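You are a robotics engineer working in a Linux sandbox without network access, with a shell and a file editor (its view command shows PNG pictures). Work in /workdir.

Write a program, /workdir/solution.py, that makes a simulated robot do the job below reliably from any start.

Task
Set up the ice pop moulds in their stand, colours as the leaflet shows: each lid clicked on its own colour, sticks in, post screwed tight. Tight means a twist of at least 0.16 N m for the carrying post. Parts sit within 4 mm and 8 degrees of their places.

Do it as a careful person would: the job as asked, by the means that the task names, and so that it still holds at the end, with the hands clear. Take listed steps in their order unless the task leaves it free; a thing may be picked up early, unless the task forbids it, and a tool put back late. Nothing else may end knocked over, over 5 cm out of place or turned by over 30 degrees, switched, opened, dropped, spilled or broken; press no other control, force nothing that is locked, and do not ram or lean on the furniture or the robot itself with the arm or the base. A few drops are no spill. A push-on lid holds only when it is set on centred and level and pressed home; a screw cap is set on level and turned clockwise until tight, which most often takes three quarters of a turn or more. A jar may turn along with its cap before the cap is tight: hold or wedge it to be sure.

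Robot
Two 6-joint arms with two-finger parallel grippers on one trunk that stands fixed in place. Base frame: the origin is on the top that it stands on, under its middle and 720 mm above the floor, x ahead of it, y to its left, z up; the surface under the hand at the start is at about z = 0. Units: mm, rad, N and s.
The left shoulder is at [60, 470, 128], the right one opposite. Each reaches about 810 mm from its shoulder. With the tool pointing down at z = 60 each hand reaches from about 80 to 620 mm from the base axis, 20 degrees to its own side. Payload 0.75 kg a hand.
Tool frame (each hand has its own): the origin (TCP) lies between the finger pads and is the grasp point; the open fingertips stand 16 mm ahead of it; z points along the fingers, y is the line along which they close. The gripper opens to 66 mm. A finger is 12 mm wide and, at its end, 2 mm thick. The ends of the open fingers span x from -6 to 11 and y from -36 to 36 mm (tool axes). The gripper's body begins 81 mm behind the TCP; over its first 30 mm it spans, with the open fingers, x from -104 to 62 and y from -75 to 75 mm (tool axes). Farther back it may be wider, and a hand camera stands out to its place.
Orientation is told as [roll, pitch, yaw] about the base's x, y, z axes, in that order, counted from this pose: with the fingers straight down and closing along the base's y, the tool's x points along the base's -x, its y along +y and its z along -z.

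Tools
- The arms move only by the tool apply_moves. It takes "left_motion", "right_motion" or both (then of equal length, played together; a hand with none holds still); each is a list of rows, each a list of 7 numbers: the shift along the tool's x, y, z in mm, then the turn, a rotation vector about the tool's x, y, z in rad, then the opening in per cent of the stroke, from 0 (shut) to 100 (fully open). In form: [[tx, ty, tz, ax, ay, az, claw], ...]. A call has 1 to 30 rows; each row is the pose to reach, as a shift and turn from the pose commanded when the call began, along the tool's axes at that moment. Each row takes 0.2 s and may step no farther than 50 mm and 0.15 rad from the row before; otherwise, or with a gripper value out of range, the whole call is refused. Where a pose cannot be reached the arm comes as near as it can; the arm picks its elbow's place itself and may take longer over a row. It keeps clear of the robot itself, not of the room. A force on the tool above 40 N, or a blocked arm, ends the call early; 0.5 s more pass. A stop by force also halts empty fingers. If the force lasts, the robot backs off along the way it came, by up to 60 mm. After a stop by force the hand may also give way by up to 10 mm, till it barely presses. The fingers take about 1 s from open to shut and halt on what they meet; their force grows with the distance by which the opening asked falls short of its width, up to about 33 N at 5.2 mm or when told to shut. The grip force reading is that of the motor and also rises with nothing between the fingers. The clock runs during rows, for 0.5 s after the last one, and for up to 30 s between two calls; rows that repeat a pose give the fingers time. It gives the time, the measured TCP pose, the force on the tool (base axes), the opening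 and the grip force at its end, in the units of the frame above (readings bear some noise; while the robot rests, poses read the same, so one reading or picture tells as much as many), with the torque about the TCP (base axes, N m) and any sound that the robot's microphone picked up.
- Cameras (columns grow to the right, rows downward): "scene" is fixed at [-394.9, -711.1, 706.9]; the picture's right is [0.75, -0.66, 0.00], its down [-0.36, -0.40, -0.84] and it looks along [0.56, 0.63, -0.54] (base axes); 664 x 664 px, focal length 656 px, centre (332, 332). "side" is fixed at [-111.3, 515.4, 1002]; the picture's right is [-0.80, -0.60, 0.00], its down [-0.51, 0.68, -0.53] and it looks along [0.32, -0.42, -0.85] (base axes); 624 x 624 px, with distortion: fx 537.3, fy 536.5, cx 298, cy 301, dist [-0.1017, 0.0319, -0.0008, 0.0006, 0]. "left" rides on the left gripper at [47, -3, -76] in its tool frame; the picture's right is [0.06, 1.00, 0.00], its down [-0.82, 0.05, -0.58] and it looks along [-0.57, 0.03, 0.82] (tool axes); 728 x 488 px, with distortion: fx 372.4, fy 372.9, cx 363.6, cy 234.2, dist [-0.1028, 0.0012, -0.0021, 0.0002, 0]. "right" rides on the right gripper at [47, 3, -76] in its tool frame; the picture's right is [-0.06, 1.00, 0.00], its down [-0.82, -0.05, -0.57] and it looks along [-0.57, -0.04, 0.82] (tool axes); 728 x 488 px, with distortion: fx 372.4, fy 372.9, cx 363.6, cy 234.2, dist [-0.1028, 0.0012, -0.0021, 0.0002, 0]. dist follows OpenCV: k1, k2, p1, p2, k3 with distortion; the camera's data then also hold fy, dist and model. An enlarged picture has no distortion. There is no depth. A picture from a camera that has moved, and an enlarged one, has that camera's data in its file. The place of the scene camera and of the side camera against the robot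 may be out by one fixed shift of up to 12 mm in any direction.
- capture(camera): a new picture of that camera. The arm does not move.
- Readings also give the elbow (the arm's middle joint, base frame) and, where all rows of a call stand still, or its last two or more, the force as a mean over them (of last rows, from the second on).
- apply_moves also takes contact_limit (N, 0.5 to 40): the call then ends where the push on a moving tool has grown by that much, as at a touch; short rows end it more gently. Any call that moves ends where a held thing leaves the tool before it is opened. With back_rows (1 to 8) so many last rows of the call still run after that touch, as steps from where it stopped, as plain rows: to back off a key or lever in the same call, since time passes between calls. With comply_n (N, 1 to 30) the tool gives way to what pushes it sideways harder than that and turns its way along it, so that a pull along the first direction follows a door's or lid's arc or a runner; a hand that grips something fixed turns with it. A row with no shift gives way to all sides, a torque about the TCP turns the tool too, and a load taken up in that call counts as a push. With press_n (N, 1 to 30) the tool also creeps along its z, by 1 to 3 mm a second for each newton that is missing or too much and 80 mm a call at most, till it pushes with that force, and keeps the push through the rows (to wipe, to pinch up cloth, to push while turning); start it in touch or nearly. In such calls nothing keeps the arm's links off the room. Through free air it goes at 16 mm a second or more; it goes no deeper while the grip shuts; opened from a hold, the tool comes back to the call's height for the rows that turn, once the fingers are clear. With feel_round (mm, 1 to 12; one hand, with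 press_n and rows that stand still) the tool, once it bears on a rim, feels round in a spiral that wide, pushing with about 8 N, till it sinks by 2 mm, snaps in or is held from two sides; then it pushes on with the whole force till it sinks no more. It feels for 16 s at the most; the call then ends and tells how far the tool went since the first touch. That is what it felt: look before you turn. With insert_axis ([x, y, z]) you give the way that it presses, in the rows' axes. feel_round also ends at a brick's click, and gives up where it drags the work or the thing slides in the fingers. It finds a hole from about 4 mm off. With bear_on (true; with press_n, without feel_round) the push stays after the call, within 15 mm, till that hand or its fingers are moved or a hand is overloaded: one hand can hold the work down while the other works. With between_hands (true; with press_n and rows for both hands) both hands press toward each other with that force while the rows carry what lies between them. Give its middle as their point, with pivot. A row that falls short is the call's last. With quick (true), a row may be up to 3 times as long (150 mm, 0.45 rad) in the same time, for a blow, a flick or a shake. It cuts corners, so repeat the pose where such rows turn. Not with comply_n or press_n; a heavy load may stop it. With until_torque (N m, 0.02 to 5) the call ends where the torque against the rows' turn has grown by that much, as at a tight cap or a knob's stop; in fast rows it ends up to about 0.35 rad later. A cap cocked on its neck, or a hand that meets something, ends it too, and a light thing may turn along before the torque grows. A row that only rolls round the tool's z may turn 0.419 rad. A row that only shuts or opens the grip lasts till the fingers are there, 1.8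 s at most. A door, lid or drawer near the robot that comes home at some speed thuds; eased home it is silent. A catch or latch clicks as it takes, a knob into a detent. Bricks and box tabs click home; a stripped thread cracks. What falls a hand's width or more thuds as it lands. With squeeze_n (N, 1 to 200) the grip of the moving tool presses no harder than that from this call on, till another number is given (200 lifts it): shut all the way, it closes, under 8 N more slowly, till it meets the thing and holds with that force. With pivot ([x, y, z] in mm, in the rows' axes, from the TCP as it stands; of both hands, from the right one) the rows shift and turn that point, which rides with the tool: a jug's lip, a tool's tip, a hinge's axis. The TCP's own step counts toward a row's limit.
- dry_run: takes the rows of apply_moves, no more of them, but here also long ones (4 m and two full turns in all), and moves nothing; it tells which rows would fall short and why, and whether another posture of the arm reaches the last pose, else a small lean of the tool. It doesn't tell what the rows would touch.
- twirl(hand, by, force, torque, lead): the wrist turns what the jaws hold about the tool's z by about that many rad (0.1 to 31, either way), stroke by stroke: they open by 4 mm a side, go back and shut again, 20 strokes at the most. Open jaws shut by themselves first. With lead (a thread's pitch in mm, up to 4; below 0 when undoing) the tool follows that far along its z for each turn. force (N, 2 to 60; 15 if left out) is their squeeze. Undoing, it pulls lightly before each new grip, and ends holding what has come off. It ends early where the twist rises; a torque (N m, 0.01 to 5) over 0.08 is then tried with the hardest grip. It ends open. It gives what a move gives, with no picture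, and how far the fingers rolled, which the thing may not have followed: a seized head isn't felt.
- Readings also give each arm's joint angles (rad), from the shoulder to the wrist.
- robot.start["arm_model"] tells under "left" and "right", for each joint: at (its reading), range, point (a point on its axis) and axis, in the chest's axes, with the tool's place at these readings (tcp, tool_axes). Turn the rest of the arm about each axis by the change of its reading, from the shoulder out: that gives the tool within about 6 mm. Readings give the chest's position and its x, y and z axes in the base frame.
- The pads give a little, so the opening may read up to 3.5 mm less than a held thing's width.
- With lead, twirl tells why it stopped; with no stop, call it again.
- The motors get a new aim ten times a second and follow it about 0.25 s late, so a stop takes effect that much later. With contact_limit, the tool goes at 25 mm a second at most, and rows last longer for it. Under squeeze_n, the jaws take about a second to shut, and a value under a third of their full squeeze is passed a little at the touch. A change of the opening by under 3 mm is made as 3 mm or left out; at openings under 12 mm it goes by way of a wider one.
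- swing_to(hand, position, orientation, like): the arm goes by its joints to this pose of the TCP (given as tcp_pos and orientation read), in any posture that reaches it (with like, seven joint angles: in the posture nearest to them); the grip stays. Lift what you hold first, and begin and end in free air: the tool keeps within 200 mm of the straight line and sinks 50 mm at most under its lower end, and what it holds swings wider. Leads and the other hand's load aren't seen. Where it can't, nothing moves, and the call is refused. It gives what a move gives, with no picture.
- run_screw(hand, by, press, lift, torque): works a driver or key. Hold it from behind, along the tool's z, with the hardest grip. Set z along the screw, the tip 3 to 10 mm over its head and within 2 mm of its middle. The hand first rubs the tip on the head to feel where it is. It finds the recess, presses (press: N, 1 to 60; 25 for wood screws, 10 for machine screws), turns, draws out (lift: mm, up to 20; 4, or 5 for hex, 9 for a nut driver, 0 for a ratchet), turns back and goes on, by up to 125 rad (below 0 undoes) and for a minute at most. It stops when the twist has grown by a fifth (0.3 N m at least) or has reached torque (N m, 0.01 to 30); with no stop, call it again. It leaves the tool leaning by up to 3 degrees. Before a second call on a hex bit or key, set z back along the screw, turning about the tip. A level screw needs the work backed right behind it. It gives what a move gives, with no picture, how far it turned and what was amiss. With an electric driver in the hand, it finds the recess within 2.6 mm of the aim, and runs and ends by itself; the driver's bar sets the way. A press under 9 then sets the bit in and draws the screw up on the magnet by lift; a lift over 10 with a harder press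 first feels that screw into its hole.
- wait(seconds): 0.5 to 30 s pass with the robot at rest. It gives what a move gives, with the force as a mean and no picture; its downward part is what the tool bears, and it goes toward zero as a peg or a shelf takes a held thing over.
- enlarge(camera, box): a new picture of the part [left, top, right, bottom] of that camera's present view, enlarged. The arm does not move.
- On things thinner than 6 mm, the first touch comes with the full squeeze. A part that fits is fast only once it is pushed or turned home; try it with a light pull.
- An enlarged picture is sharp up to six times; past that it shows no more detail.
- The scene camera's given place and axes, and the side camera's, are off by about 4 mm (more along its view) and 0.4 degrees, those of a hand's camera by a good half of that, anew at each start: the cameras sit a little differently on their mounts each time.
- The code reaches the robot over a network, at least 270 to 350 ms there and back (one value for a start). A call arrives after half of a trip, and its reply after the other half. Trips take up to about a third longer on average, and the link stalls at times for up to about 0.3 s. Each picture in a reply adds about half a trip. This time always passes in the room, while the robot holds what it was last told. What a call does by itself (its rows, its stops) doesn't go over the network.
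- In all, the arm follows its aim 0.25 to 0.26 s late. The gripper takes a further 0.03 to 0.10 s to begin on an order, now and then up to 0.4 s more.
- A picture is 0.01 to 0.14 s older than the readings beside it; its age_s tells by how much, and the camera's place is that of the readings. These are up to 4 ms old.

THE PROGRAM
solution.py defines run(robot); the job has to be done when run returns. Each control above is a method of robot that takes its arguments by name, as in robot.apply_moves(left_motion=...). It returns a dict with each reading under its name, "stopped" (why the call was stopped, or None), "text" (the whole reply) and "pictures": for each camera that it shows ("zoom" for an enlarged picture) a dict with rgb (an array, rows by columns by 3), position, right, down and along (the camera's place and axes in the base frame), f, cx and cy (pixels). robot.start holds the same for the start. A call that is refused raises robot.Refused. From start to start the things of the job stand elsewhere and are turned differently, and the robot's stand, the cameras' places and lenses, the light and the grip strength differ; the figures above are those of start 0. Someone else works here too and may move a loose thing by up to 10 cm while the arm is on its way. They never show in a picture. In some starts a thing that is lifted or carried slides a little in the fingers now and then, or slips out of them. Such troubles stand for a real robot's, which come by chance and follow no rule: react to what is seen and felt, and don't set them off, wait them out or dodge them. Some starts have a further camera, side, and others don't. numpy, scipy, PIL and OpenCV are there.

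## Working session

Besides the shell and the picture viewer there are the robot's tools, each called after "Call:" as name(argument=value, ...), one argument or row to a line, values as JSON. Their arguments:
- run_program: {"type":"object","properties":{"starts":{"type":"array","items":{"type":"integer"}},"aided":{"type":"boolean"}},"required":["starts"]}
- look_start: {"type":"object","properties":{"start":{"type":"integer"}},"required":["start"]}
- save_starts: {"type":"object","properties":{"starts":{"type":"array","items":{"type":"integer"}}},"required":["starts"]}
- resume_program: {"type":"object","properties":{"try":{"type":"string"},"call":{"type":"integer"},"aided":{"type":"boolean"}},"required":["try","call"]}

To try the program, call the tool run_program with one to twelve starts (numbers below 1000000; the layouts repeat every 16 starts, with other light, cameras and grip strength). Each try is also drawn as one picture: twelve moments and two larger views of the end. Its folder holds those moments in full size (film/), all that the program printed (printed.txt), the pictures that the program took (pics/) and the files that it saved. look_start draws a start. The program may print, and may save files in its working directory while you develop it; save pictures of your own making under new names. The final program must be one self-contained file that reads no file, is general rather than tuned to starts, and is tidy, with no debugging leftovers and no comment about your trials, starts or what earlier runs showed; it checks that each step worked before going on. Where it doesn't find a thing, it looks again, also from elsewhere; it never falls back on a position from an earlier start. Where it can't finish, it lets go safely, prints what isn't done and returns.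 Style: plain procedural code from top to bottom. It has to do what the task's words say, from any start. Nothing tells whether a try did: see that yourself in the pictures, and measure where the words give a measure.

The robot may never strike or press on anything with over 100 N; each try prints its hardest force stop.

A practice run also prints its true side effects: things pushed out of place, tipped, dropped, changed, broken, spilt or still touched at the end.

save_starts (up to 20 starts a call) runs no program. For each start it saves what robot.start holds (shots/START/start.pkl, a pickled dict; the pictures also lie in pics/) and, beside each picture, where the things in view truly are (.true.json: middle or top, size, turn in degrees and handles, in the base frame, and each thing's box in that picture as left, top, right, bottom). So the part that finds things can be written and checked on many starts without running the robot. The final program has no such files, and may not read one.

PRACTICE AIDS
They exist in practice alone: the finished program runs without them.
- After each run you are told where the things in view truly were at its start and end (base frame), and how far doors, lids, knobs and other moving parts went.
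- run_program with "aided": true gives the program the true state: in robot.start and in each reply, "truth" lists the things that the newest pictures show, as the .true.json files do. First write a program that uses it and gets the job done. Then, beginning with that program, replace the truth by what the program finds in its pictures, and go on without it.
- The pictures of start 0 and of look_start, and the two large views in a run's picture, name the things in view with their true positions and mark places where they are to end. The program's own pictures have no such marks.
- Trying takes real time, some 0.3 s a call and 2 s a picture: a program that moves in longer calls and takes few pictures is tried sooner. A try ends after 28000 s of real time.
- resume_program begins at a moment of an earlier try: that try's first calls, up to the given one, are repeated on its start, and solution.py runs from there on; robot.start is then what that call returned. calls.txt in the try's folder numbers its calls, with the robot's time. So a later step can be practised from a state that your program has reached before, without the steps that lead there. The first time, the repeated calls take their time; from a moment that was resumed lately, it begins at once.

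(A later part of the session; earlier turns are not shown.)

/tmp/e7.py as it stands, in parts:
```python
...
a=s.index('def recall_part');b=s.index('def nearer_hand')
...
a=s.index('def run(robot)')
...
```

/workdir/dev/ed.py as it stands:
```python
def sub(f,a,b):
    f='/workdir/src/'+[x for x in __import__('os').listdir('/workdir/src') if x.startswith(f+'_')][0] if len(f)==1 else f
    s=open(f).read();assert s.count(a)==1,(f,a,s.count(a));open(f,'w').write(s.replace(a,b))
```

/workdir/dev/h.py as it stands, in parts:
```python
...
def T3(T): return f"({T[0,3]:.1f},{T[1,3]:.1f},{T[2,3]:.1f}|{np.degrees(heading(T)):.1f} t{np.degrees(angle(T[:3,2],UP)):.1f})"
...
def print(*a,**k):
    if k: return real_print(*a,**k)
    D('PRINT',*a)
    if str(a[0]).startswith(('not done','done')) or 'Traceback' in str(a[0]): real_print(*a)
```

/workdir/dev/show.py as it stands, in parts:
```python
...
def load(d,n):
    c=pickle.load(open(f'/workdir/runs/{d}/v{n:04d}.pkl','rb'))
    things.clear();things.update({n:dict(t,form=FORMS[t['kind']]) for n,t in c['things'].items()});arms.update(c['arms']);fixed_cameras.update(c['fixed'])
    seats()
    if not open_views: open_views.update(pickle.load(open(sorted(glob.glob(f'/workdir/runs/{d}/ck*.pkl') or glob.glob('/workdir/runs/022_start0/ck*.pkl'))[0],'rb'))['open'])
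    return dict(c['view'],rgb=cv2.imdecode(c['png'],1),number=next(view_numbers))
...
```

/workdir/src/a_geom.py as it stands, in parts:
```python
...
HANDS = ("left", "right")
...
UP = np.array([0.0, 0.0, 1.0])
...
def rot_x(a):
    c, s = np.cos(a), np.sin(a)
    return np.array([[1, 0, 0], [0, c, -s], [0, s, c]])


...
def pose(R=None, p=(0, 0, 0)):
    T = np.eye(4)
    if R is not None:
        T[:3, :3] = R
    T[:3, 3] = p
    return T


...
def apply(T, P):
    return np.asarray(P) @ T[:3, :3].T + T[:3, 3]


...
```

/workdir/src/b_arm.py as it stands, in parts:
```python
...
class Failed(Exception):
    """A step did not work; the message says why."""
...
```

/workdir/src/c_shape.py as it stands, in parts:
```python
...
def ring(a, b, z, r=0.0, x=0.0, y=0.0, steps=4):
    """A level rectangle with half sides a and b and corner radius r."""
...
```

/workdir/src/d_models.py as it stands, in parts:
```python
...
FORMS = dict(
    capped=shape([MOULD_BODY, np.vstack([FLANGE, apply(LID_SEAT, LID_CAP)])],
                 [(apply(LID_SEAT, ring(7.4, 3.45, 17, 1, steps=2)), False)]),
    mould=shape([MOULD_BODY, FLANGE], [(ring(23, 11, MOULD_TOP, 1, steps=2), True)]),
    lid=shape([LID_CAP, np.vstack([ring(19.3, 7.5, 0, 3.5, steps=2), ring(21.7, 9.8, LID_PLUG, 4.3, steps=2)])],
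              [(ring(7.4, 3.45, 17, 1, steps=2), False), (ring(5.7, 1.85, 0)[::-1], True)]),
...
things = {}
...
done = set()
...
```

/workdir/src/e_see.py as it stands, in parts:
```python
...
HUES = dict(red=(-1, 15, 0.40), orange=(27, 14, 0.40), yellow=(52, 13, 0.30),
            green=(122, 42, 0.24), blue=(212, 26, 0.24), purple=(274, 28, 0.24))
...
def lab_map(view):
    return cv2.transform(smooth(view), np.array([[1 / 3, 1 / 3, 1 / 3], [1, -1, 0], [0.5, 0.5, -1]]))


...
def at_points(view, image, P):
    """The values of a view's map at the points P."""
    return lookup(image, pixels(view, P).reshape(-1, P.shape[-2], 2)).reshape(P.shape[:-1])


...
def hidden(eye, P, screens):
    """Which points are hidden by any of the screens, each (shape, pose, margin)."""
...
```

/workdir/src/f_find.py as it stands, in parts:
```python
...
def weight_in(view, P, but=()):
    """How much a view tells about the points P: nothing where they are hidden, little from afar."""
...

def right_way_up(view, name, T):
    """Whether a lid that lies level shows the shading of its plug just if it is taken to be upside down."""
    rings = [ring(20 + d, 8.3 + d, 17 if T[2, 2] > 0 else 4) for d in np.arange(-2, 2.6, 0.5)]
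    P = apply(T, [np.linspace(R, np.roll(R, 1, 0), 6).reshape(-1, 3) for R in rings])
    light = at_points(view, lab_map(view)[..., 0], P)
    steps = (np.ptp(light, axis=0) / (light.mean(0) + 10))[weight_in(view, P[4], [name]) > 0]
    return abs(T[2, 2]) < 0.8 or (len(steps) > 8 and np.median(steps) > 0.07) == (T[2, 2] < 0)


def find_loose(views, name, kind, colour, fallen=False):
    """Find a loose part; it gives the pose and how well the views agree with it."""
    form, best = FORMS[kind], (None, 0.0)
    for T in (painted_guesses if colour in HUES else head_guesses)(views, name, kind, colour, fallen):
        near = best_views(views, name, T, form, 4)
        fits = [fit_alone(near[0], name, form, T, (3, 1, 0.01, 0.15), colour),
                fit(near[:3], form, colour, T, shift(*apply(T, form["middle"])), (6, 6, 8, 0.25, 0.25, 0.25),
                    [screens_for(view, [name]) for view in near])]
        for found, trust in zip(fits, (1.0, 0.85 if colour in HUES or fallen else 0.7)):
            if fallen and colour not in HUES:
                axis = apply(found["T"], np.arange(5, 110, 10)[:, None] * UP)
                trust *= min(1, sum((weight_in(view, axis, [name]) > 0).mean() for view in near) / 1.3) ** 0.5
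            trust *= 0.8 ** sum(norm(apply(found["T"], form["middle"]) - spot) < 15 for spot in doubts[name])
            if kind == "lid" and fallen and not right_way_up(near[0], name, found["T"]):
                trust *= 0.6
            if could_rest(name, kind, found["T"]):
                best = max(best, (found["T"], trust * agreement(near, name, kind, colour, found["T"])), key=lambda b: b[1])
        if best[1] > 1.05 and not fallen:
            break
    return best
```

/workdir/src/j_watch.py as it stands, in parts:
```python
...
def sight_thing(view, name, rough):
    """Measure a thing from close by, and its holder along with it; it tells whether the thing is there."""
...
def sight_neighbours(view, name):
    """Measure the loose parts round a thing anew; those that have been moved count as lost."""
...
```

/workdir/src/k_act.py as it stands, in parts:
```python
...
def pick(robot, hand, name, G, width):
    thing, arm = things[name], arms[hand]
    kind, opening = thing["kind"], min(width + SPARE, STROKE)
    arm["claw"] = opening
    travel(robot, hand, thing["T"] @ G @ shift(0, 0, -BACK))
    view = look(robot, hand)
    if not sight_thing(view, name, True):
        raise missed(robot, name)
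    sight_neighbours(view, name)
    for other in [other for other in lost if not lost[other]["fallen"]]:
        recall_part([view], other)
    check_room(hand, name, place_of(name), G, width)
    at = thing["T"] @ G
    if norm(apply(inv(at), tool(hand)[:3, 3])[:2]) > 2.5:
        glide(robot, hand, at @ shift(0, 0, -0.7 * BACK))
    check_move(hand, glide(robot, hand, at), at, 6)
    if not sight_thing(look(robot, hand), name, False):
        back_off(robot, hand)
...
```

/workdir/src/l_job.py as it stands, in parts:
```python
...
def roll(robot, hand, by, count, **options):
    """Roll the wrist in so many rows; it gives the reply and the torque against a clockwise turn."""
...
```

```bash
cd /workdir && sed -n 1,200p dev/show.py; ls runs/045_start50 | head -20; ls runs/045_start50 | grep -E '^(s|v)06[0-7]'; sed -n '/^6[0-4][0-9] /p' runs/045_start50/dev.txt | cut -c1-200 | head -70
```

```text
# usage: show.py run_dir:n,n,... [..] [-c cols] [-s scale] [-k x0,y0,x1,y1]  -> v/a.png (annotated if there, else drawn from the pickle)
exec(open('/workdir/dev/lib.py').read())
import os
def seats():
    for n,t in things.items():
        if t['host'] and 'seat' not in t:
            L=inv(things[t['host']]['T'])@t['T']
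            c=dict(mould=SLOTS,lid=[LID_SEAT],stick=STICK_SEATS if t['host']=='block' else [STICK_SEAT],post=[level(L)@shift(0,0,64)])[t['kind']]
            t['seat']=min([S@H for S in c for H in (np.eye(4),HALF_TURN)],key=lambda S:norm(S[:3,3]-L[:3,3])+50*norm(S[:3,0]-L[:3,0]))
def load(d,n):
    c=pickle.load(open(f'/workdir/runs/{d}/v{n:04d}.pkl','rb'))
    things.clear();things.update({n:dict(t,form=FORMS[t['kind']]) for n,t in c['things'].items()});arms.update(c['arms']);fixed_cameras.update(c['fixed'])
    seats()
    if not open_views: open_views.update(pickle.load(open(sorted(glob.glob(f'/workdir/runs/{d}/ck*.pkl') or glob.glob('/workdir/runs/022_start0/ck*.pkl'))[0],'rb'))['open'])
    return dict(c['view'],rgb=cv2.imdecode(c['png'],1),number=next(view_numbers))
if __name__=='__main__' and sys.argv[0].endswith('show.py'):
    a=sys.argv[1:];opt={'-c':'3','-s':'1','-k':None,'-r':'0'}
    for k in list(opt):
        if k in a: i=a.index(k);opt[k]=a[i+1];del a[i:i+2]
    ims=[]
    for x in a:
        d,ns=x.split(':');have=sorted(int(f[-8:-4]) for f in glob.glob(f'/workdir/runs/{d}/v*.pkl'))
        for n in ns.split(','):
            sel=[h for h in have if int(n.split('-')[0])<=h<=int(n.split('-')[-1])] if n[0]!='l' else have[-int(n[1:]):]
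            for n in sel:
                f=f'/workdir/runs/{d}/s{n:04d}.jpg'
                im=load(d,n)['rgb'] if opt['-r']=='1' else cv2.imread(f)[...,::-1] if os.path.exists(f) else drawall(load(d,n))
                if opt['-k']: x0,y0,x1,y1=map(int,opt['-k'].split(','));im=im[y0:y1,x0:x1]
                im=cv2.resize(im,None,fx=float(opt['-s']),fy=float(opt['-s']),interpolation=cv2.INTER_AREA if float(opt['-s'])<1 else cv2.INTER_CUBIC)
                cv2.putText(im,str(n),(3,14),0,0.5,(0,0,255),1,cv2.LINE_AA);ims.append(im)
    sheet(ims,min(int(opt['-c']),len(ims)),'/workdir/v/a.png')
calls.txt
ck0531.pkl
ck0556.pkl
ck0578.pkl
ck0603.pkl
ck0627.pkl
ck0642.pkl
ck0699.pkl
ck0746.pkl
ck0794.pkl
ck0824.pkl
ck0866.pkl
ck0890.pkl
ck0913.pkl
ck0936.pkl
ck0962.pkl
ck1002.pkl
dev.txt
film
film.png
s0603.jpg
s0611.jpg
s0624.jpg
s0627.jpg
s0634.jpg
s0640.jpg
s0642.jpg
s0649.jpg
s0652.jpg
s0658.jpg
s0662.jpg
s0671.jpg
s0677.jpg
v0603.pkl
v0611.pkl
v0624.pkl
v0627.pkl
v0634.pkl
v0640.pkl
v0642.pkl
v0649.pkl
v0652.pkl
v0658.pkl
v0662.pkl
v0671.pkl
v0677.pkl
```

```bash
cd /workdir && python3 dev/show.py 045_start50:611,624,627,640,642,649 -c 3 -s 0.7 -r 1
```

```text
(no output)
```

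View /workdir/v/a.png

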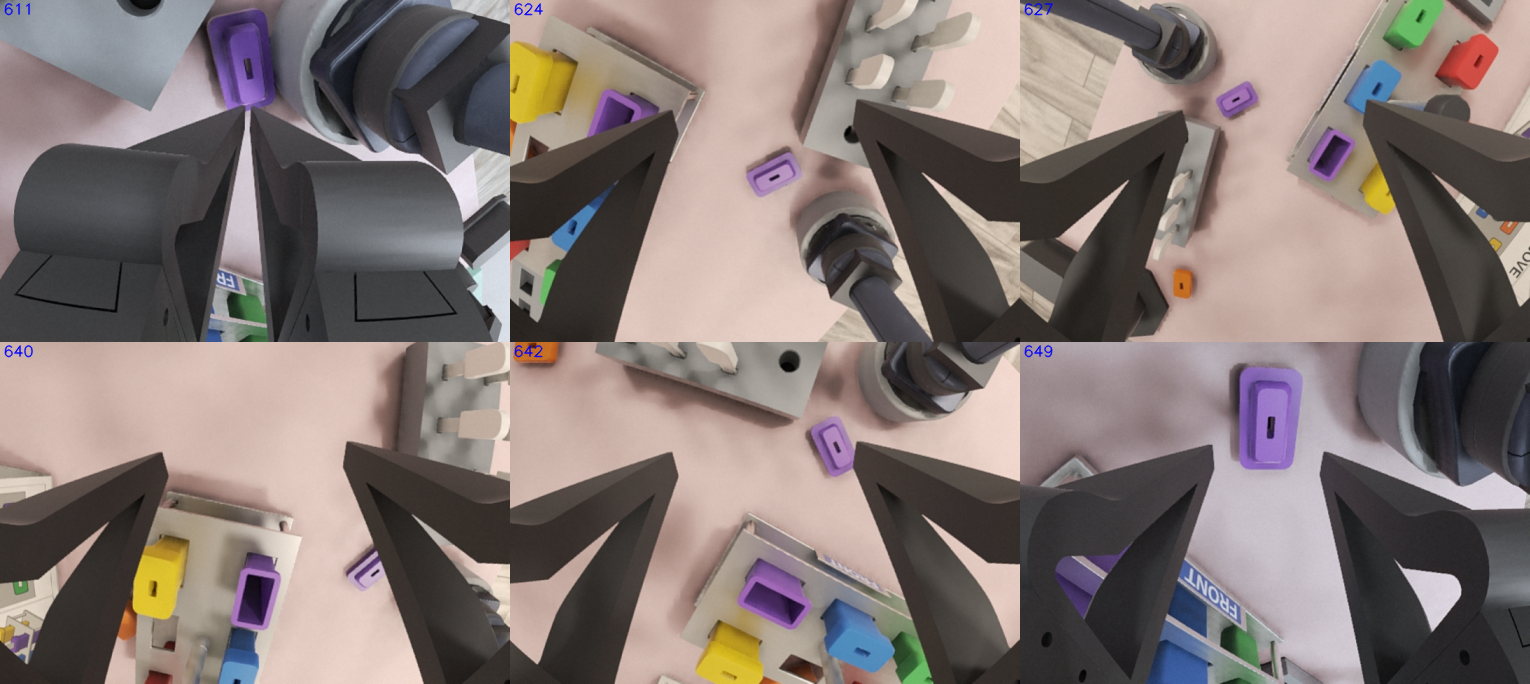

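```bash
cd /workdir && cat dev/lids.py; cat dev/lib.py; grep -n "SURE\|^LID\|lid=" src/*.py | head -20; sed -n 1,200p src/d_models.py
```

```text
import glob,re,sys
for d in sorted(sum((glob.glob(f'/workdir/runs/{a}*') for a in sys.argv[1:]),[])):
    L=open(d+'/dev.txt').read().split('\n');cur=None;out=[]
    for l in L:
        m=re.search(r'plan (\w+) (\w+) .* (left|right) (\S+) (\w+)',l)
        if m:
            cur=[f'{m[1][:3]}:{m[3][0]}{m[4]}'] if m[2]=='lid' and m[5]!='None' else None
            if cur: out.append(cur)
        if cur is None: continue
        if 'snap' in l and '!!' in l: cur.append('*')
        m=re.search(r'press (\d+).*, ([-\d.]+)\]',l)
        if m: cur.append(f'p{m[1]}/{float(m[2]):.0f}')
    print(d[-11:],' | '.join(' '.join(c) for c in out))
import glob,pickle,sys,json,time
exec(''.join(open(f).read() for f in sorted(glob.glob('/workdir/src/*.py'))))
sys.path.insert(0,'/workdir/dev');from u import sheet
np.set_printoptions(precision=2,suppress=True,linewidth=170)
def draw(view,form,T,im=None,col=(255,0,255),screens=(),most=300,r=14):
    im=view['rgb'].astype(np.uint8).copy() if im is None else im
    e=outline(view,form,T,screens,most)
    if len(e['X']):
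        for u in pixels(view,apply(T,e['X'])): cv2.circle(im,(int(u[0]*16),int(u[1]*16)),r,col,-1,cv2.LINE_AA,4)
    return im
def drawall(view):
    im=view['rgb'].astype(np.uint8).copy()
    for n,t in things.items():
        if n!='robot': draw(view,t['form'],t['T'],im,(255,0,255) if t['colour'] not in('purple','red') else (0,255,255),screens_for(view,[n]),120 if t['kind'] in('lid','mould','stick') else 300,12)
    return im
def truth(s):
    o={};st=[]
    for c in('scene','side','left','right'):
        t=json.load(open(f'/workdir/shots/{s%16}/pics/000_{c}.true.json'))
        for x in (t if isinstance(t,list) else t['things']):
            if 'stick' in x['name']:
                if x['centre'] not in [y['centre'] for y in st]: st.append(x)
            else: o[x['name']]=x
    return o,st
def T3(T): return f"({T[0,3]:.1f},{T[1,3]:.1f},{T[2,3]:.1f}|{np.degrees(heading(T)):.1f} t{np.degrees(angle(T[:3,2],UP)):.1f})"
src/d_models.py:19:LID_CAP = np.vstack([ring(27.35, 15.35, LID_PLUG, 6.3), ring(27.25, 15.25, 17, 6.3)])
src/d_models.py:25:LID_SEAT = shift(0, 0, MOULD_TOP - LID_PLUG)
src/d_models.py:31:    lid=shape([LID_CAP, np.vstack([ring(19.3, 7.5, 0, 3.5, steps=2), ring(21.7, 9.8, LID_PLUG, 4.3, steps=2)])],
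src/d_models.py:45:    mould=((0, 0, -1), (0, 1, -0.08), (1, 0, -0.07), (0, 0, 1)), lid=((0, 0, -1), (0, 1, 0), (0, 0, 1)),
src/h_survey.py:3:SURE = dict(mould=0.65, lid=0.65, post=0.62, stick=0.72)
src/h_survey.py:131:            if sure > SURE[kind]:
src/i_plan.py:4:HOLDS = dict(mould=((86, (56, 32), 10), (45, (47.6, 23), 7), (14, (45, 20), 6)), lid=((13, (56, 32), 2.8),),
src/i_plan.py:10:DEPTH = dict(mould=PLATE - MOULD_SEAT, lid=LID_PLUG, stick=STICK_BLADE, post=3.0)
src/i_plan.py:11:ENDWISE_COST = dict(mould=0.2, lid=0.2, stick=0.4, post=0.0)
src/i_plan.py:219:    column = apply(T, (0, 0, dict(mould=50, lid=8, stick=80, post=68)[kind])) + np.arange(60, -1, -1.0)[:, None] * UP
src/j_watch.py:141:    if sure > SURE[kind] + 0.06 * max(4 - len(views), 0) * part["fallen"]:
src/k_act.py:4:WAYS_IN = dict(mould=[(DEPTH["mould"] - 14, 4.5), (0, 4.5)], lid=[(1, 4.5)],
# ---------------------------------------------------------------- the things

def stick_solids(x=0.0, y=0.0, z=0.0):
    top = [(9.8 * np.cos(t), side, 98.2 + 9.8 * np.sin(t)) for t in np.linspace(0, np.pi, 9) for side in (-3.9, 3.9)]
    blade = [ring(2.9, 1.5, 0), ring(5.45, 1.5, 5), ring(5.45, 1.5, 65)]
    return [np.vstack([ring(9.8, 3.9, 65), top]) + (x, y, z), np.vstack(blade) + (x, y, z)]


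def tray_like(a, b, z, x, y, sharp):
    return [(ring(a, b, z, 0, i * x, j * y), sharp) for j in (-1, 1) for i in (1, 0, -1)]


PLATE, FLOOR, MOULD_SEAT, MOULD_TOP, LID_PLUG, STICK_BLADE = 59.0, 5.0, 8.0, 88.0, 7.0, 65.0
SLOTS = [shift(85 * i, 40 * j, MOULD_SEAT) for j in (-1, 1) for i in (1, 0, -1)]
STICK_SEATS = [shift(45 * i, 22 * j, 7) for i in (-1, 0, 1) for j in (-1, 1)]
LEAFLET_LEAN = pose(rot_y(np.radians(30)))
PANEL = apply(LEAFLET_LEAN, [(0, -126 + 43 * i, 65 - 21 * j) for j in (-1, 1) for i in (1, 0, -1)] + [(0, -126, 65)])

LID_CAP = np.vstack([ring(27.35, 15.35, LID_PLUG, 6.3), ring(27.25, 15.25, 17, 6.3)])
FLANGE = np.vstack([ring(27.6, 15.6, 84, 6.3), ring(27.5, 15.5, MOULD_TOP, 6.3)])
STUD = turned((3.9, PLATE), (3.9, PLATE + 11), (3, PLATE + 12), n=12)
BLOCK = box(-115, 75, -40, 40, 0, 41)
SHEET = apply(LEAFLET_LEAN, box(0, 0.5, -210, 210, 0, 300))
MOULD_BODY = np.vstack([ring(21, 8.4, 0, 3.3), ring(22, 9.4, 1, 4.3), ring(25, 13, 84, 4.3)])
LID_SEAT = shift(0, 0, MOULD_TOP - LID_PLUG)
STICK_SEAT = shift(0, 0, 17 - STICK_BLADE)
FORMS = dict(
    capped=shape([MOULD_BODY, np.vstack([FLANGE, apply(LID_SEAT, LID_CAP)])],
                 [(apply(LID_SEAT, ring(7.4, 3.45, 17, 1, steps=2)), False)]),
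    mould=shape([MOULD_BODY, FLANGE], [(ring(23, 11, MOULD_TOP, 1, steps=2), True)]),
    lid=shape([LID_CAP, np.vstack([ring(19.3, 7.5, 0, 3.5, steps=2), ring(21.7, 9.8, LID_PLUG, 4.3, steps=2)])],
              [(ring(7.4, 3.45, 17, 1, steps=2), False), (ring(5.7, 1.85, 0)[::-1], True)]),
    stick=shape(stick_solids()),
    post=shape([turned((8, 0), (8, 98)), turned((8, 98), (15, 102), (15, 120.3), (12, 124))], plain=[0]),
    stand=shape([box(-135, 135, -70, 70, PLATE - 0.3, PLATE), box(-134.5, 134.5, -69, 69, FLOOR - 0.3, FLOOR), STUD]
                + [turned((4.8, FLOOR), (4.8, PLATE - 3), x=125 * i, y=60 * j, n=12) for i in (-1, 1) for j in (-1, 1)],
                tray_like(25.1, 13.3, PLATE, 85, 40, False), [box(-135, 135, -70, 70, 0, PLATE), STUD]),
    block=shape([BLOCK], [(circle(9, 41, -90, 0, 12), True)] + [(ring(6, 2.5, 41, 0, *T[:2, 3]), True) for T in STICK_SEATS]),
    tray=shape([box(-107, 107, -62, 62, 0, 23)], tray_like(23.4, 11.5, 23, 69.5, 35, True)),
    leaflet=shape([SHEET], bulk=[np.vstack([SHEET, [(192, -210, 0), (192, 210, 0)]])]),
    robot=shape([turned((58, 0), (58, 50), (36, 110), n=12), np.vstack([circle(26, 100, n=8), circle(26, 580, -150, n=8)])]
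                + [turned((110, 0), (110, 90), x=66, y=y) for y in (-470, 470)]
                + [turned((72, 0), (72, 170), x=60, y=y, n=8) for y in (-470, 470)]))
RESTS = {kind: [resting(FORMS[kind], *down) for down in ways] for kind, ways in dict(
    mould=((0, 0, -1), (0, 1, -0.08), (1, 0, -0.07), (0, 0, 1)), lid=((0, 0, -1), (0, 1, 0), (0, 0, 1)),
    post=((1, 0, -0.07), (0, 0, 1)), stick=((0, 1, 0),)).items()}
FULL_BLOCK = shape([BLOCK] + [s for T in STICK_SEATS for s in stick_solids(*T[:3, 3])], [(circle(9, 41, -90, 0, 12), True)])


def finger(opening, side, sections):
    """A finger from its sections: (z, least x, most x, inner face, outer face)."""
    return np.array([(x, side * (opening / 2 + y), z) for z, x0, x1, y0, y1 in sections for x in (x0, x1) for y in (y0, y1)])


FINGER_TIP = ((16, -1, 9, -0.07, 1.75), (-50, -25, 22, 6.65, 30.9))
FINGER = ((16, -2, 10, 0, 2), (-31, -18.5, 19, 4.7, 23.5), (-51, -26, 27, 6.7, 27.5), (-73, -28, 29, 8, 27.5))
HAND_BODY = [box(-21, 19, -76, 76, -110, -73), box(-41, 30, -76, 76, -110, -86), box(18, 62, -13, 13, -110, -72),
             box(-118, -38, -24, 24, -140, -91), turned((40, -110), (40, -235), n=8)]


@functools.lru_cache(None)
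def finger_shape(opening):
    return shape([finger(opening, side, FINGER) for side in (-1, 1)])


@functools.lru_cache(None)
def hand_shape(opening):
    return shape([finger(opening, side, FINGER) for side in (-1, 1)] + HAND_BODY)


STICKS = ["stick %d" % (k + 1) for k in range(6)]

things = {}
lost = {}
doubts = collections.defaultdict(list)
done = set()


def add_thing(name, kind, T, colour=None, host=None):
    """Enter a thing; T is its seat in the frame of its host, if it has one."""
    things[name] = dict(kind=kind, form=FORMS[kind], T=things[host]["T"] @ T if host else T, colour=colour, host=host, seat=T)


def move_thing(name, T):
    """Give a thing a new pose; what sits in it goes along."""
    change = T @ inv(things[name]["T"])
    things[name]["T"] = T
    for other, thing in things.items():
        if thing["host"] == name:
            move_thing(other, change @ thing["T"])


def lose(name, fallen):
    """Note that a part is no longer where it was, and whether it fell."""
    lost[name] = dict(things.pop(name), fallen=fallen, searches=0)
    done.discard(name)


def guests(name):
    return [other for other, thing in things.items() if thing["host"] == name]


def rides_on(name, host):
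    return name is not None and (name == host or rides_on(things[name]["host"], host))
```

```bash
cd /workdir && cat > dev/t36.py <<'E'
import sys
sys.argv=['x']+sys.argv[1:]
exec(open('/workdir/dev/show.py').read())
def stepval(view,name,T):
    rings = [ring(20 + d, 8.3 + d, 17 if T[2, 2] > 0 else 4) for d in np.arange(-2, 2.6, 0.5)]
    P = apply(T, [np.linspace(R, np.roll(R, 1, 0), 6).reshape(-1, 3) for R in rings])
    light = at_points(view, lab_map(view)[..., 0], P)
    steps = (np.ptp(light, axis=0) / (light.mean(0) + 10))[weight_in(view, P[4], [name]) > 0]
    return len(steps), np.median(steps) if len(steps) else -1
for d in sorted(sum((glob.glob(f'/workdir/runs/{a}*') for a in sys.argv[1:]),[])):
    d=d.split('/')[-1];out=[]
    for f in sorted(glob.glob(f'/workdir/runs/{d}/v*.pkl')):
        n=int(f[-8:-4]);c=pickle.load(open(f,'rb'))
        if c['view']['camera'] not in HANDS: continue
        eye=c['view']['T'][:3,3]
        names=[k for k,t in c['things'].items() if t['kind']=='lid' and t['host'] is None and all(a['holds']!=k for a in c['arms'].values()) and abs(t['T'][2,2])>0.8 and norm(apply(inv(c['view']['tool']),t['T'][:3,3])[:2])<25 and norm(t['T'][:3,3]-eye)<200]
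        if not names: continue
        v=load(d,n)
        for k in names:
            T=things[k]['T'];m,s=stepval(v,k,T)
            out.append(f"{n}{k[:3]}{'U' if T[2,2]>0 else 'D'}{norm(T[:3,3]-eye):.0f}:{s:.2f}"+('' if m>20 else f'/{m}'))
    print(d,' '.join(out),flush=True)
E
python3 dev/t36.py 040 041 042 043 045
```

```text
040_start23 289redU158:0.02 291redU111:0.03 307redU156:0.03 313redU161:0.03 316redU115:0.04 340yelU159:0.01 343yelU113:0.02 364greU160:0.01 366greU111:0.07 382greU160:0.01 389greU158:0.02 391greU113:0.04 415purU157:0.01 418purU112:0.06 437bluU160:0.01 439bluU112:0.03 453bluU158:0.01 460bluU161:0.03 462bluU113:0.05 486oraU161:0.01 489oraU113:0.02 506oraU159:0.01 513oraU161:0.02 515oraU111:0.04
040_start24 387redU157:0.02 389redU110:0.06 415oraU156:0.01 417oraU109:0.03 440yelU157:0.01 442yelU109:0.02 462greU157:0.01 465greU108:0.02 486bluU156:0.02 488bluU109:0.03 509purU157:0.01 512purU109:0.02
040_start25 299redU160:0.01 302redU111:0.03 319redU159:0.01 326redU158:0.05 328redU111:0.05 354yelU160:0.01 357yelU110:0.03 377greU160:0.01 379greU113:0.03 396greU159:0.01 403greU157:0.06 405greU113:0.05 429purU158:0.02 432purU110:0.04 468oraU160:0.01 471oraU111:0.02 486oraU158:0.03 492oraU160:0.03 494oraU112:0.05 520bluU160:0.02 523bluU112:0.13 538bluU159:0.01 545bluU159:0.02 547bluU113:0.05
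040_start48 322redU156:0.01 324redU110:0.02 347yelU157:0.02 350yelU113:0.02 372greU158:0.01 374greU109:0.04 396greU155:0.04 398greU114:0.03 426purU155:0.01 429purU111:0.05 450bluU156:0.01 452bluU109:0.02 465bluU157:0.01 472bluU158:0.02 475bluU110:0.04 502oraU159:0.01 505oraU111:0.03 519oraU157:0.01 526oraU157:0.02 528oraU110:0.04
041_start26 367redU153:0.03 369redU105:0.04 391oraU156:0.02 393oraU109:0.05 417yelU152:0.04 420yelU108:0.03 442greU154:0.03 444greU106:0.04 465bluU155:0.07 468bluU107:0.06 536purU154:0.02 538purU106:0.03 543purU154:0.02 550purU155:0.02 552purU107:0.04
041_start27 289redU160:0.01 291redU114:0.02 307redU159:0.01 314redU158:0.02 317redU110:0.03 344yelU171:0.01 346yelU118:0.03 365purU162:0.01 367purU115:0.02 388greU159:0.03 391greU116:0.04 407greU161:0.02 414greU161:0.03 417greU109:0.03 442bluU161:0.01 445bluU113:0.02 459bluU158:0.01 466bluU157:0.02 469bluU110:0.07 494oraU161:0.02 499oraU160:0.02 501oraU115:0.03/17 516oraU160:0.01 523oraU159:0.02 526oraU110:0.03
041_start28 341oraU162:0.01 344oraU114:0.02 347oraU159:0.01 358oraU157:0.02 360oraU115:0.05 386yelU159:0.01 388yelU112:0.02 409greU161:0.01 411greU113:0.02 442bluU157:0.01 444bluU112:0.02 463purU158:0.01 466purU113:0.01 486redU159:0.01 488redU113:0.02 503redU159:0.01 510redU160:0.09 513redU114:0.05
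041_start29 287redU153:0.02 290yelU154:0.02 292yelU105:0.04 312greU151:0.02 315greU105:0.11 329greU150:0.02 336greU161:0.01 338greU113:0.02 361purU151:0.02 363purU104:0.04 382redU151:0.02 384redU101:0.03 398redU154:0.02 405redU161:0.03 408redU113:0.04 432oraU151:0.02 434oraU105:0.03 447oraU152:0.01 454oraU160:0.02 456oraU112:0.02 481bluU152:0.02 483bluU104:0.04
042_start30 299redU156:0.03 302redU107:0.04 318redU157:0.02 325redU159:0.03 328redU110:0.05 352yelU154:0.02 354yelU106:0.03 374greU153:0.03 376greU107:0.04 393greU156:0.03 399greU159:0.02 401greU110:0.04 425purU158:0.02 427purU107:0.05 448oraU155:0.03 451oraU109:0.03 468oraU152:0.03 476oraU170:0.01 479oraU110:0.03 501bluU158:0.03 504bluU109:0.06 520bluU155:0.02 526bluU156:0.02 528bluU109:0.04
042_start31 329redU155:0.01 332redU110:0.03 355oraU157:0.01 357oraU110:0.02
042_start51 410redU158:0.02 413redU110:0.02 438yelU160:0.02 441yelU114:0.02 464greU157:0.02 467greU110:0.03 492bluU156:0.02 494bluU110:0.03 516purU158:0.01 519purU110:0.03 523purU158:0.01 531purU157:0.02 534purU112:0.03 553oraU158:0.01 555oraU112:0.02
042_start54 407redU159:0.01 409redU112:0.03 433oraU161:0.03 436oraU112:0.06 457yelU158:0.01 459yelU113:0.02 481greU158:0.01 490greU160:0.01 492greU111:0.02 514purU160:0.02 516purU112:0.03 539bluU158:0.02 542bluU111:0.11
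043_start47 383redU154:0.02 385redU107:0.04 398redU155:0.03 400redU108:0.09 425oraU154:0.02 428oraU106:0.02 450greU153:0.02 453greU106:0.04 474bluU153:0.02 477bluU107:0.05 491bluU152:0.02 493bluU106:0.04 520purU153:0.05 522purU106:0.04
043_start49 363redU160:0.02 366redU113:0.02 381redU163:0.02 388redU156:0.03 391redU109:0.04 412yelU161:0.01 414yelU113:0.02 432greU161:0.03 434greU118:0.06 454greU158:0.02 457greU107:0.10 478bluU154:0.02 481bluU110:0.02 505purU159:0.02 507purU114:0.03 541oraU161:0.03 543oraU114:0.05 555oraU161:0.02 561oraU159:0.01 563oraU109:0.02 585oraU156:0.03 587oraU111:0.02
043_start50 338redU154:0.02 340redU107:0.03 359redU156:0.02 361redU110:0.04 385yelU152:0.02 388yelU106:0.02 405greU166:0.08 408greU106:0.06 422purU152:0.01 425purU105:0.12 444greU153:0.12 447greU158:0.04 450greU113:0.06 467bluU151:0.02 469bluU105:0.03 484bluU153:0.01 490bluU156:0.02 492bluU110:0.05 513greU161:0.05 515greU111:0.06
043_start52 377yelU157:0.05 380yelU109:0.04 399greU161:0.04 402greU111:0.05 423greU161:0.01 426greU111:0.03 453bluU157:0.03 455bluU110:0.07 485purU156:0.04 488purU110:0.05 510oraU157:0.03 513oraU108:0.04 526oraU161:0.03 533oraU159:0.02 536oraU114:0.05 570redU160:0.05 572redU112:0.04 586redU158:0.03 593redU156:0.02 595redU114:0.03
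045_start50 536yelD130:0.08 539yelD85:0.17 578yelU146:0.04 582yelU152:0.01 585yelU106:0.05 611purD150:0.49/18 634purD140:0.03 649purU156:0.26 652purU111:0.29 893purD129:0.85 895purD80:0.68 968oraU151:0.01 970oraU105:0.03 988oraU154:0.01 1008oraU157:0.02 1010oraU110:0.02
```

```bash
cd /workdir && cat dev/ed.py; cat dev/t30.py; sed -n '/^def pick/,/^def peeking/p' src/k_act.py | tail -32; grep -n "def hidden" -A16 src/*.py
```

```text
def sub(f,a,b):
    f='/workdir/src/'+[x for x in __import__('os').listdir('/workdir/src') if x.startswith(f+'_')][0] if len(f)==1 else f
    s=open(f).read();assert s.count(a)==1,(f,a,s.count(a));open(f,'w').write(s.replace(a,b))
exec(open('/workdir/dev/lib.py').read())
def gd(G): return f"{'xy'[int(abs(G[1,1])>.5)]}{np.degrees(np.arctan2(G[2,0],-G[2,2])):.0f}"
def ck(f):
    c=pickle.load(open('/workdir/runs/'+f+'.pkl','rb'));things.clear();lost.clear();done.clear();setbacks.clear()
    things.update({n:dict(t,form=FORMS[t['kind']]) for n,t in c['things'].items()});arms.update(c['arms']);open_views.update(c['open']);done.update(c['done']);return c['extra']['order']
if sys.argv[0].endswith('t30.py'):
    order=ck('043_start50/ck0531')
    name='yellow lid';kind='lid'
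    ch=grips(kind);G=np.array([c[1] for c in ch]);left=np.array([c[0]=='left' for c in ch])
    for rest in RESTS[kind][:2]:
        P=table_places(name,[rest]);print(len(P),rest.round(2))
        ok={}
        for p in P[::3]:
            r=np.zeros(len(G));r[left]=reach_cost('left',probes(kind,p,G[left]));r[~left]=reach_cost('right',probes(kind,p,G[~left]))
            for g in np.flatnonzero(r<np.inf):
                k=(ch[g][0],gd(G[g]),ch[g][3])
                if 40<abs(int(k[1][1:]))<170 and k[1][0]=='x' and ok.get(k,(0,0))[1]<2:
                    a,b=ok.get(k,(0,0));ok[k]=(a+1,b+(crowding_cost(name,p,*ch[g][:3])<np.inf))
        print(ok)
        back_off(robot, hand)
        raise Failed("the %s is not between the fingers" % name)
    if norm(settle(robot, hand, thing["T"] @ G, held_point(kind, inv(G)), 0.9)) > 3.5:
        back_off(robot, hand)
        raise Failed("the fingers do not come to rest at the %s" % name)
    grip = squared_up(inv(tool(hand)) @ thing["T"], kind)
    set_jaws(robot, hand, 0)
    if not width - 5 < arm["width"] < width + 2:
        set_jaws(robot, hand, opening)
        back_off(robot, hand)
        raise Failed("the fingers did not close on the %s" % name)
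    out = (level(things[thing["host"]]["T"]) @ thing["seat"])[:3, 2] * (DEPTH[kind] + HOVER) if thing["host"] else HOVER * UP
    up = shift(*out) @ tool(hand)
    arm.update(holds=name, grip=grip, span=width)
    thing["host"] = None
    check_move(hand, glide(robot, hand, up, 12, 0), up, 10)


def over(hand, place, height):
    """The tool's pose that holds its load at that height over a place; for a seat, upright and in line with its mouth."""
    T = seat_pose(place)
    if place[0]:
        mouth = apply(T, (0, 0, DEPTH[things[arms[hand]["holds"]]["kind"]]))
        T = flat(*mouth[:2], heading(T), T[2, 3])
    return shift(0, 0, height) @ T @ inv(arms[hand]["grip"])


def height_over(hand, place):
    return apply(tool(hand), arms[hand]["grip"][:3, 3])[2] - seat_pose(place)[2, 3]


def peeking(hand, T, name):
src/e_see.py:197:def hidden(eye, P, screens):
src/e_see.py-198-    """Which points are hidden by any of the screens, each (shape, pose, margin)."""
src/e_see.py-199-    out = np.zeros(len(P), bool)
src/e_see.py-200-    way = P - eye
src/e_see.py-201-    length = norm(way, axis=1)
src/e_see.py-202-    for form, T, margin in screens:
src/e_see.py-203-        to_middle = apply(T, form["middle"]) - eye
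src/e_see.py-204-        along = np.clip(way @ to_middle / length, 0, length)
src/e_see.py-205-        near = ~out & (norm(way * (along / length)[:, None] - to_middle, axis=1) < form["radius"] + margin)
src/e_see.py-206-        if near.any():
src/e_see.py-207-            back = inv(T)
src/e_see.py-208-            for planes in form["bulk"]:
src/e_see.py-209-                out[near] |= behind(planes, apply(back, eye), apply(back, P[near]), margin)
src/e_see.py-210-    return out
src/e_see.py-211-
src/e_see.py-212-
src/e_see.py-213-def outline(view, form, T, screens=(), most=260, share=1.0):
```

```bash
cd /workdir && cat > /tmp/e.py <<'E'
exec(open('/workdir/dev/ed.py').read())
s=open('/workdir/src/f_find.py').read()
a=s.index('def right_way_up');b=s.index('def find_loose')
s=s[:a]+'''def other_way_up(views, name, T):
    """How plainly a level lid lies the other way up than at T, by the shading round its plug; 0 if that cannot be told."""
    rings = [ring(20 + d, 8.3 + d, 17 if T[2, 2] > 0 else 4) for d in np.arange(-2, 2.6, 0.5)]
    P, steps = apply(T, [np.linspace(R, np.roll(R, 1, 0), 6).reshape(-1, 3) for R in rings]), []
    for view in views:
        light = at_points(view, lab_map(view)[..., 0], P)
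        steps += list((np.ptp(light, axis=0) / (light.mean(0) + 10))[weight_in(view, P[4], [name]) > 0])
    return (np.median(steps) - 0.07) * np.sign(T[2, 2]) if len(steps) > 8 and abs(T[2, 2]) > 0.8 else 0.0


def borrowed(views, name, kind, colour, T):
    """The share of a part's coloured patch that a known thing of the same colour accounts for."""
    twins = [(t["form"], t["T"], 2.0) for other, t in things.items() if other != name and t["colour"] == colour]
    P, eyes = apply(T, FORMS[kind]["paint"]), [view["T"][:3, 3] for view in views]
    return np.mean([hidden(eye, 2 * P - eye, twins).mean() for eye in eyes])


def credit(views, name, kind, colour, T):
    """How far a fit of a fallen part may be believed, as the views are easily misread."""
    if colour not in HUES:
        axis = apply(T, np.arange(5, 110, 10)[:, None] * UP)
        return min(1, sum((weight_in(view, axis, [name]) > 0).mean() for view in views) / 1.3) ** 0.5
    if kind == "lid" and other_way_up(views[:2], name, T) > 0:
        return 0.6
    return 1.0 if kind == "lid" and T[2, 2] > 0.8 else 1 - 0.6 * borrowed(views, name, kind, colour, T)


'''+s[b:]
open('/workdir/src/f_find.py','w').write(s)
sub('f','''            if fallen and colour not in HUES:
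                axis = apply(found["T"], np.arange(5, 110, 10)[:, None] * UP)
                trust *= min(1, sum((weight_in(view, axis, [name]) > 0).mean() for view in near) / 1.3) ** 0.5
''','''            trust *= credit(near, name, kind, colour, found["T"]) if fallen else 1
''')
sub('f','''            if kind == "lid" and fallen and not right_way_up(near[0], name, found["T"]):
                trust *= 0.6
''','')
sub('d','''lost = {}
''','''lost = {}
tumbled = set()
''')
sub('d','''    done.discard(name)

''','''    done.discard(name)
    if fallen:
        tumbled.add(name)

''')
sub('k','''    sight_neighbours(view, name)
''','''    if kind == "lid" and name in tumbled and other_way_up([view], name, thing["T"]) > 0.025:
        thing.update(host=None, T=thing["T"] @ pose(rot_x(np.pi), (0, 0, 17)))
        raise Failed("the %s lies the other way up" % name)
    sight_neighbours(view, name)
''')
E
python3 /tmp/e.py; cat > dev/t37.py <<'E'
import sys
exec(open('/workdir/dev/show.py').read())
for d,ns,name in (('045_start50',(624,627),'purple lid'),('045_start50',(640,642),'purple lid'),('045_start50',(624,627,640,642),'purple lid')):
    vs=[load(d,n) for n in ns];things.pop(name,None)
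    T,s=find_loose(vs,name,'lid','purple',True);print(ns,T3(T),round(s,2),[round(other_way_up([v],name,T),3) for v in vs],round(borrowed(vs,name,'lid','purple',T),2))
for n,name in ((536,'yellow lid'),(539,'yellow lid'),(649,'purple lid'),(582,'yellow lid'),(585,'yellow lid')):
    v=load('045_start50',n);print(n,sight_thing(v,name,True),T3(things[name]['T']),round(other_way_up([v],name,things[name]['T']),3))
for d,n,name in (('043_start50',444,'green lid'),('043_start50',405,'green lid'),('041_start28',510,'red lid'),('041_start26',465,'blue lid'),('040_start25',403,'green lid')):
    v=load(d,n);print(n,sight_thing(v,name,True),T3(things[name]['T']),round(other_way_up([v],name,things[name]['T']),3))
E
python3 dev/t37.py
```

```text
(624, 627) (106.9,-24.6,17.7|57.3 t179.7) 0.9 [np.float64(-0.234), np.float64(-0.076)] 0.0
(640, 642) (238.9,-22.5,77.7|93.0 t22.5) 0.39 [np.float64(1.145), np.float64(0.028)] 0.95
(624, 627, 640, 642) (106.9,-24.6,17.7|57.3 t179.7) 0.89 [np.float64(-0.234), np.float64(-0.076), np.float64(-0.173), np.float64(-0.209)] 0.0
536 True (349.9,-230.9,14.4|141.6 t177.5) -0.014
539 True (350.9,-230.3,19.2|141.8 t179.0) -0.145
649 True (105.5,-23.7,-5.5|57.8 t3.0) 0.18
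582 True (169.8,-121.2,0.2|-119.2 t3.6) -0.056
585 True (169.8,-120.4,-0.9|-119.7 t1.8) -0.028
444 True (389.0,30.1,-0.8|153.7 t3.2) -0.012
405 True (404.5,22.7,-1.0|156.5 t1.9) -0.027
510 True (113.9,-87.8,-2.0|-150.2 t2.4) -0.043
465 True (404.9,-84.7,-2.2|8.7 t0.9) -0.037
403 True (113.8,-88.4,-1.1|0.4 t0.6) -0.029
```

```bash
cd /workdir && cat dev/mk.sh && dev/mk.sh dev/h.py && python3 -c "import ast;ast.parse(open('solution.py').read())" && (python3 -m pyflakes solution.py 2>/dev/null | head); cat dev/h.py | head -120; cat dev/ev.sh
```

```text
#!/bin/bash
# usage: mk.sh [extra files] -> solution.py
cd /workdir; cat $(ls src/*.py) "$@" > solution.py; python -m py_compile solution.py && wc -l solution.py
2509 solution.py


# ======== development harness
import pickle,time,os,json
np.set_printoptions(precision=2,suppress=True,linewidth=200)
def T3(T): return f"({T[0,3]:.1f},{T[1,3]:.1f},{T[2,3]:.1f}|{np.degrees(heading(T)):.1f} t{np.degrees(angle(T[:3,2],UP)):.1f})"
def gd(G): return f"{'xy'[int(abs(G[1,1])>.5)]}{np.degrees(np.arctan2(G[2,0],-G[2,2])):.0f}"
LOGF=open('dev.txt','w');STATE=dict(n=0,clock=0,t0=time.time(),extra={})
def D(*a): print(f"[{STATE['n']} {STATE['clock']:.0f}]",*a,file=LOGF,flush=True)
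class Proxy:
    def __init__(s,r): s.r=r;s.start=r.start;s.Refused=r.Refused
    def __getattr__(s,k):
        def f(**kw):
            STATE['n']+=1
            try: o=getattr(s.r,k)(**kw)
            except s.Refused as e: D('REFUSED',k,str(e)[:200]);raise
            STATE['clock']=o.get('clock',STATE['clock']);STATE['last']=o
            known=('stopped','text','pictures','clock','truth','taken','stops so far')
            odd={a:b for a,b in o.items() if a not in known and not a.startswith(('left_','right_','chest','camera','left joints','right joints'))}
            if o.get('stopped') or odd: D('  !!',k,o.get('stopped'),odd)
            if k in('twirl',) or 'feel_round' in kw: D('  text',[l for l in o['text'].split('\n') if not l.startswith(('left_','right_','chest','clock'))])
            return o
        return f
def draw(view,form,T,im,col,screens=(),most=300,r=12):
    e=outline(view,form,T,screens,most)
    if len(e['X']):
        for u in pixels(view,apply(T,e['X'])): cv2.circle(im,(int(u[0]*16),int(u[1]*16)),r,col,-1,cv2.LINE_AA,4)
def snap(view,tag):
    im=np.ascontiguousarray(view['rgb']).astype(np.uint8).copy()
    for n,t in things.items():
        if n!='robot': draw(view,t['form'],t['T'],im,(255,0,255) if t['colour'] not in('purple','red') else (0,255,255),screens_for(view,[n]),90 if t['kind'] in('lid','mould','stick','post') else 200)
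    cv2.putText(im,f"{STATE['n']} {tag}",(4,im.shape[0]-8),0,0.6,(255,255,0),1,cv2.LINE_AA)
    cv2.imwrite(f"s{STATE['n']:04d}.jpg",im[...,::-1],[1,88])
def state():
    return dict(things={n:{k:v for k,v in t.items() if k!='form'} for n,t in things.items()},lost={n:{k:v for k,v in t.items() if k!='form'} for n,t in lost.items()},arms=arms,fixed=fixed_cameras,n=STATE['n'],extra=STATE['extra'],done=done,tries=tries,setbacks=dict(setbacks))
def checkpoint(tag):
    pickle.dump(dict(state(),open=open_views),open(f"ck{STATE['n']:04d}.pkl",'wb'));D('CHECKPOINT',tag,f"real {time.time()-STATE['t0']:.0f}s")
def restore(path,robot,base=None):
    global view_numbers
    c=pickle.load(open(path,'rb'))
    if 'open' not in c: c['open']=pickle.load(open(base,'rb'))['open']
    lost.update({n:dict(t,form=FORMS[t['kind']]) for n,t in c.get('lost',{}).items()});things.update({n:dict(t,form=FORMS[t['kind']]) for n,t in c['things'].items()});arms.update(c['arms']);fixed_cameras.update(c['fixed']);open_views.update(c['open']);[a.setdefault('span',0) for a in arms.values()];STATE.update(n=c['n'],extra=c['extra']);view_numbers=itertools.count(10000);done.update(c.get('done',()));tries.update(c.get('tries',{}));setbacks.update(c.get('setbacks',{}))
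def wrapf(name,show=None,before=None):
    f=globals().get(name)
    if f is None: return
    def g(*a,**k):
        if before: before(*a,**k)
        try: o=f(*a,**k)
        except Failed as e:
            if not hasattr(e,'told'): e.told=1;D('FAILED in',name,e)
            raise
        except Exception as e:
            if not hasattr(e,'told'):
                import traceback;e.told=1;D('CRASH',repr(e),''.join(traceback.format_tb(e.__traceback__)[-3:]))
            raise
        if show: show(o,*a,**k)
        return o
    globals()[name]=g
VIEW=[None]
def flush_view():
    if VIEW[0] is not None:
        v,n=VIEW[0];m=STATE['n'];STATE['n']=n
        held={a['holds']:things[a['holds']]['T'] for a in arms.values() if a['holds']}
        snap(v,v['camera']);STATE['n']=m;VIEW[0]=None
def on_look(o,robot,cam):
    VIEW[0]=(o,STATE['n'])
    pickle.dump(dict(state(),view={k:v for k,v in o.items() if k not in('rgb','clear')},png=cv2.imencode('.webp',o['rgb'],[64,101])[1]),open(f"v{STATE['n']:04d}.pkl",'wb'))
wrapf('look',on_look,lambda *a:flush_view())
wrapf('look_closely',lambda o,r,c,P:on_look(o,r,c),lambda *a:flush_view())
wrapf('send',None,lambda *a,**k:flush_view())
def on_fit(o,views,form,*a,**k):
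    if STATE.get('fits'): D('    fit',next((n for n,f in FORMS.items() if f is form),'?'),f"q{o['quality']:.2f} n{o['count']} seen{o['seen']:.2f}",o['x'][:3].round(1),np.degrees(o['x'][3:]).round(1))
wrapf('fit',on_fit)
wrapf('settle',lambda o,robot,h,*a,**k:D('  settle',o.round(1),'F',arms[h]['force']))
wrapf('next_leg',lambda o,t:o and D('plan',o[1][0],T3(things[o[1][0]]['T']),f'{o[0][0]:.1f}',o[0][1],gd(o[0][2]),o[0][4][0],T3(seat_pose(o[0][4]))))
wrapf('set_jaws',lambda o,robot,h,w,*a,**k:D('  jaws',h,round(w,1),'->',arms[h]['width'],o[h+'_finger_force']))
wrapf('sight_load',lambda o,v,r:D('  load',o,untwist(arms[v['camera']]['grip'])[:3].round(1),'axis',np.degrees(arms[v['camera']]['grip'][:3,2]).round(1)))
for n_ in('pick','line_up','let_go','find_again','find_holder_again'): wrapf(n_,None,lambda *a,n_=n_,**k:D(n_))
wrapf('survey',lambda _,r,o:(D('survey',{h:np.degrees(arms[h]['offset']).round(1) for h in HANDS},{n:T3(t['T']) for n,t in things.items()}),STATE.update(fits=1),STATE['extra'].update(order=o),checkpoint('survey')))
wrapf('lose',None,lambda n,f:D('LOST',n,f))
wrapf('recall_part',lambda o,v,n:D('  recall',n,(T3(things[n]['T'])+' in '+str(things[n]['host'])+'.') if n in things else None))
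wrapf('lower',lambda o,r,h,p,z,s:D('  lower',z,'->',round(height_over(h,p),1),o,'F',arms[h]['force']))
wrapf('press',lambda o,r,h,f:D('  press',f,T3(tool(h)),'F',o[h+'_ft_force']),lambda r,h,f:D('  before',T3(tool(h))))
wrapf('plan_drag',lambda o,n:D('DRAG',n,T3(things[n]['T']),o and (o[0],(things[n]['T']@o[1])[:3,2].round(2),o[2].round())));wrapf('mould_lean',lambda o,v,n,s:o and D('  lean',n,np.degrees(o[0][3:5]).round(1)));wrapf('inspect_stand',None,lambda r:D('inspect'));wrapf('drag');wrapf('put');wrapf('travel');wrapf('carry');wrapf('park');wrapf('put_down',None,lambda *a:D('PUT DOWN'))
wrapf('next_leg',None,lambda t:t and (flush_view(),checkpoint('')))
wrapf('roll',lambda o,r,h,by,*a,**k:D('  roll',round(by,2),'q6 %.2f'%arms[h]['read'][5],'M',o[1]))
wrapf('sight_post',lambda o,r,h:D('  post height %.1f'%o,T3(things['stand']['T'])))
wrapf('screw_post',lambda o,r:(flush_view(),STATE['extra'].update(tight=1)))

RESUME=None
real_run,real_survey,real_screw=run,survey,screw_post
def run(robot):
    global survey,screw_post,work_off
    robot=Proxy(robot)
    if RESUME:
        def survey(robot,order):
            restore(RESUME,robot);STATE['fits']=1;order+=STATE['extra']['order']
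        def screw_post(robot):
            if not STATE['extra'].get('tight') and not guests('red mould'): real_screw(robot)
        real_work=work_off
        def work_off(robot,f,order):
            held=[things[a['holds']]['kind'] for a in arms.values() if a['holds']]+[p['kind'] for p in lost.values()]
            if held and not f.__name__.startswith(held[0]) and not STATE.get('begun'): return
            STATE['begun']=1;real_work(robot,f,order)
    try: real_run(robot)
    except Exception:
        import traceback;D('CRASH',traceback.format_exc());print(traceback.format_exc()[-600:])
    finally: flush_view();D('END',f"real {time.time()-STATE['t0']:.0f}s",{n:T3(t['T']) for n,t in things.items()})

real_print=print
def print(*a,**k):
    if k: return real_print(*a,**k)
    D('PRINT',*a)
    if str(a[0]).startswith(('not done','done')) or 'Traceback' in str(a[0]): real_print(*a)
#!/bin/bash
for d in /workdir/runs/$1*; do echo "== $(basename $d): $(grep -c ' plan ' $d/dev.txt) legs; $(grep END $d/dev.txt | cut -c1-32)"; grep -e FAILED -e '!! [as]' -e LOST -e REFUSED -e CRASH -e 'PUT' -e 'PRINT no ' $d/dev.txt | grep -v -e "'heard': 'snap'" -e 'torque against' -e "None {'stops so far" | cut -c1-140 | head -${2:-25}; done
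```

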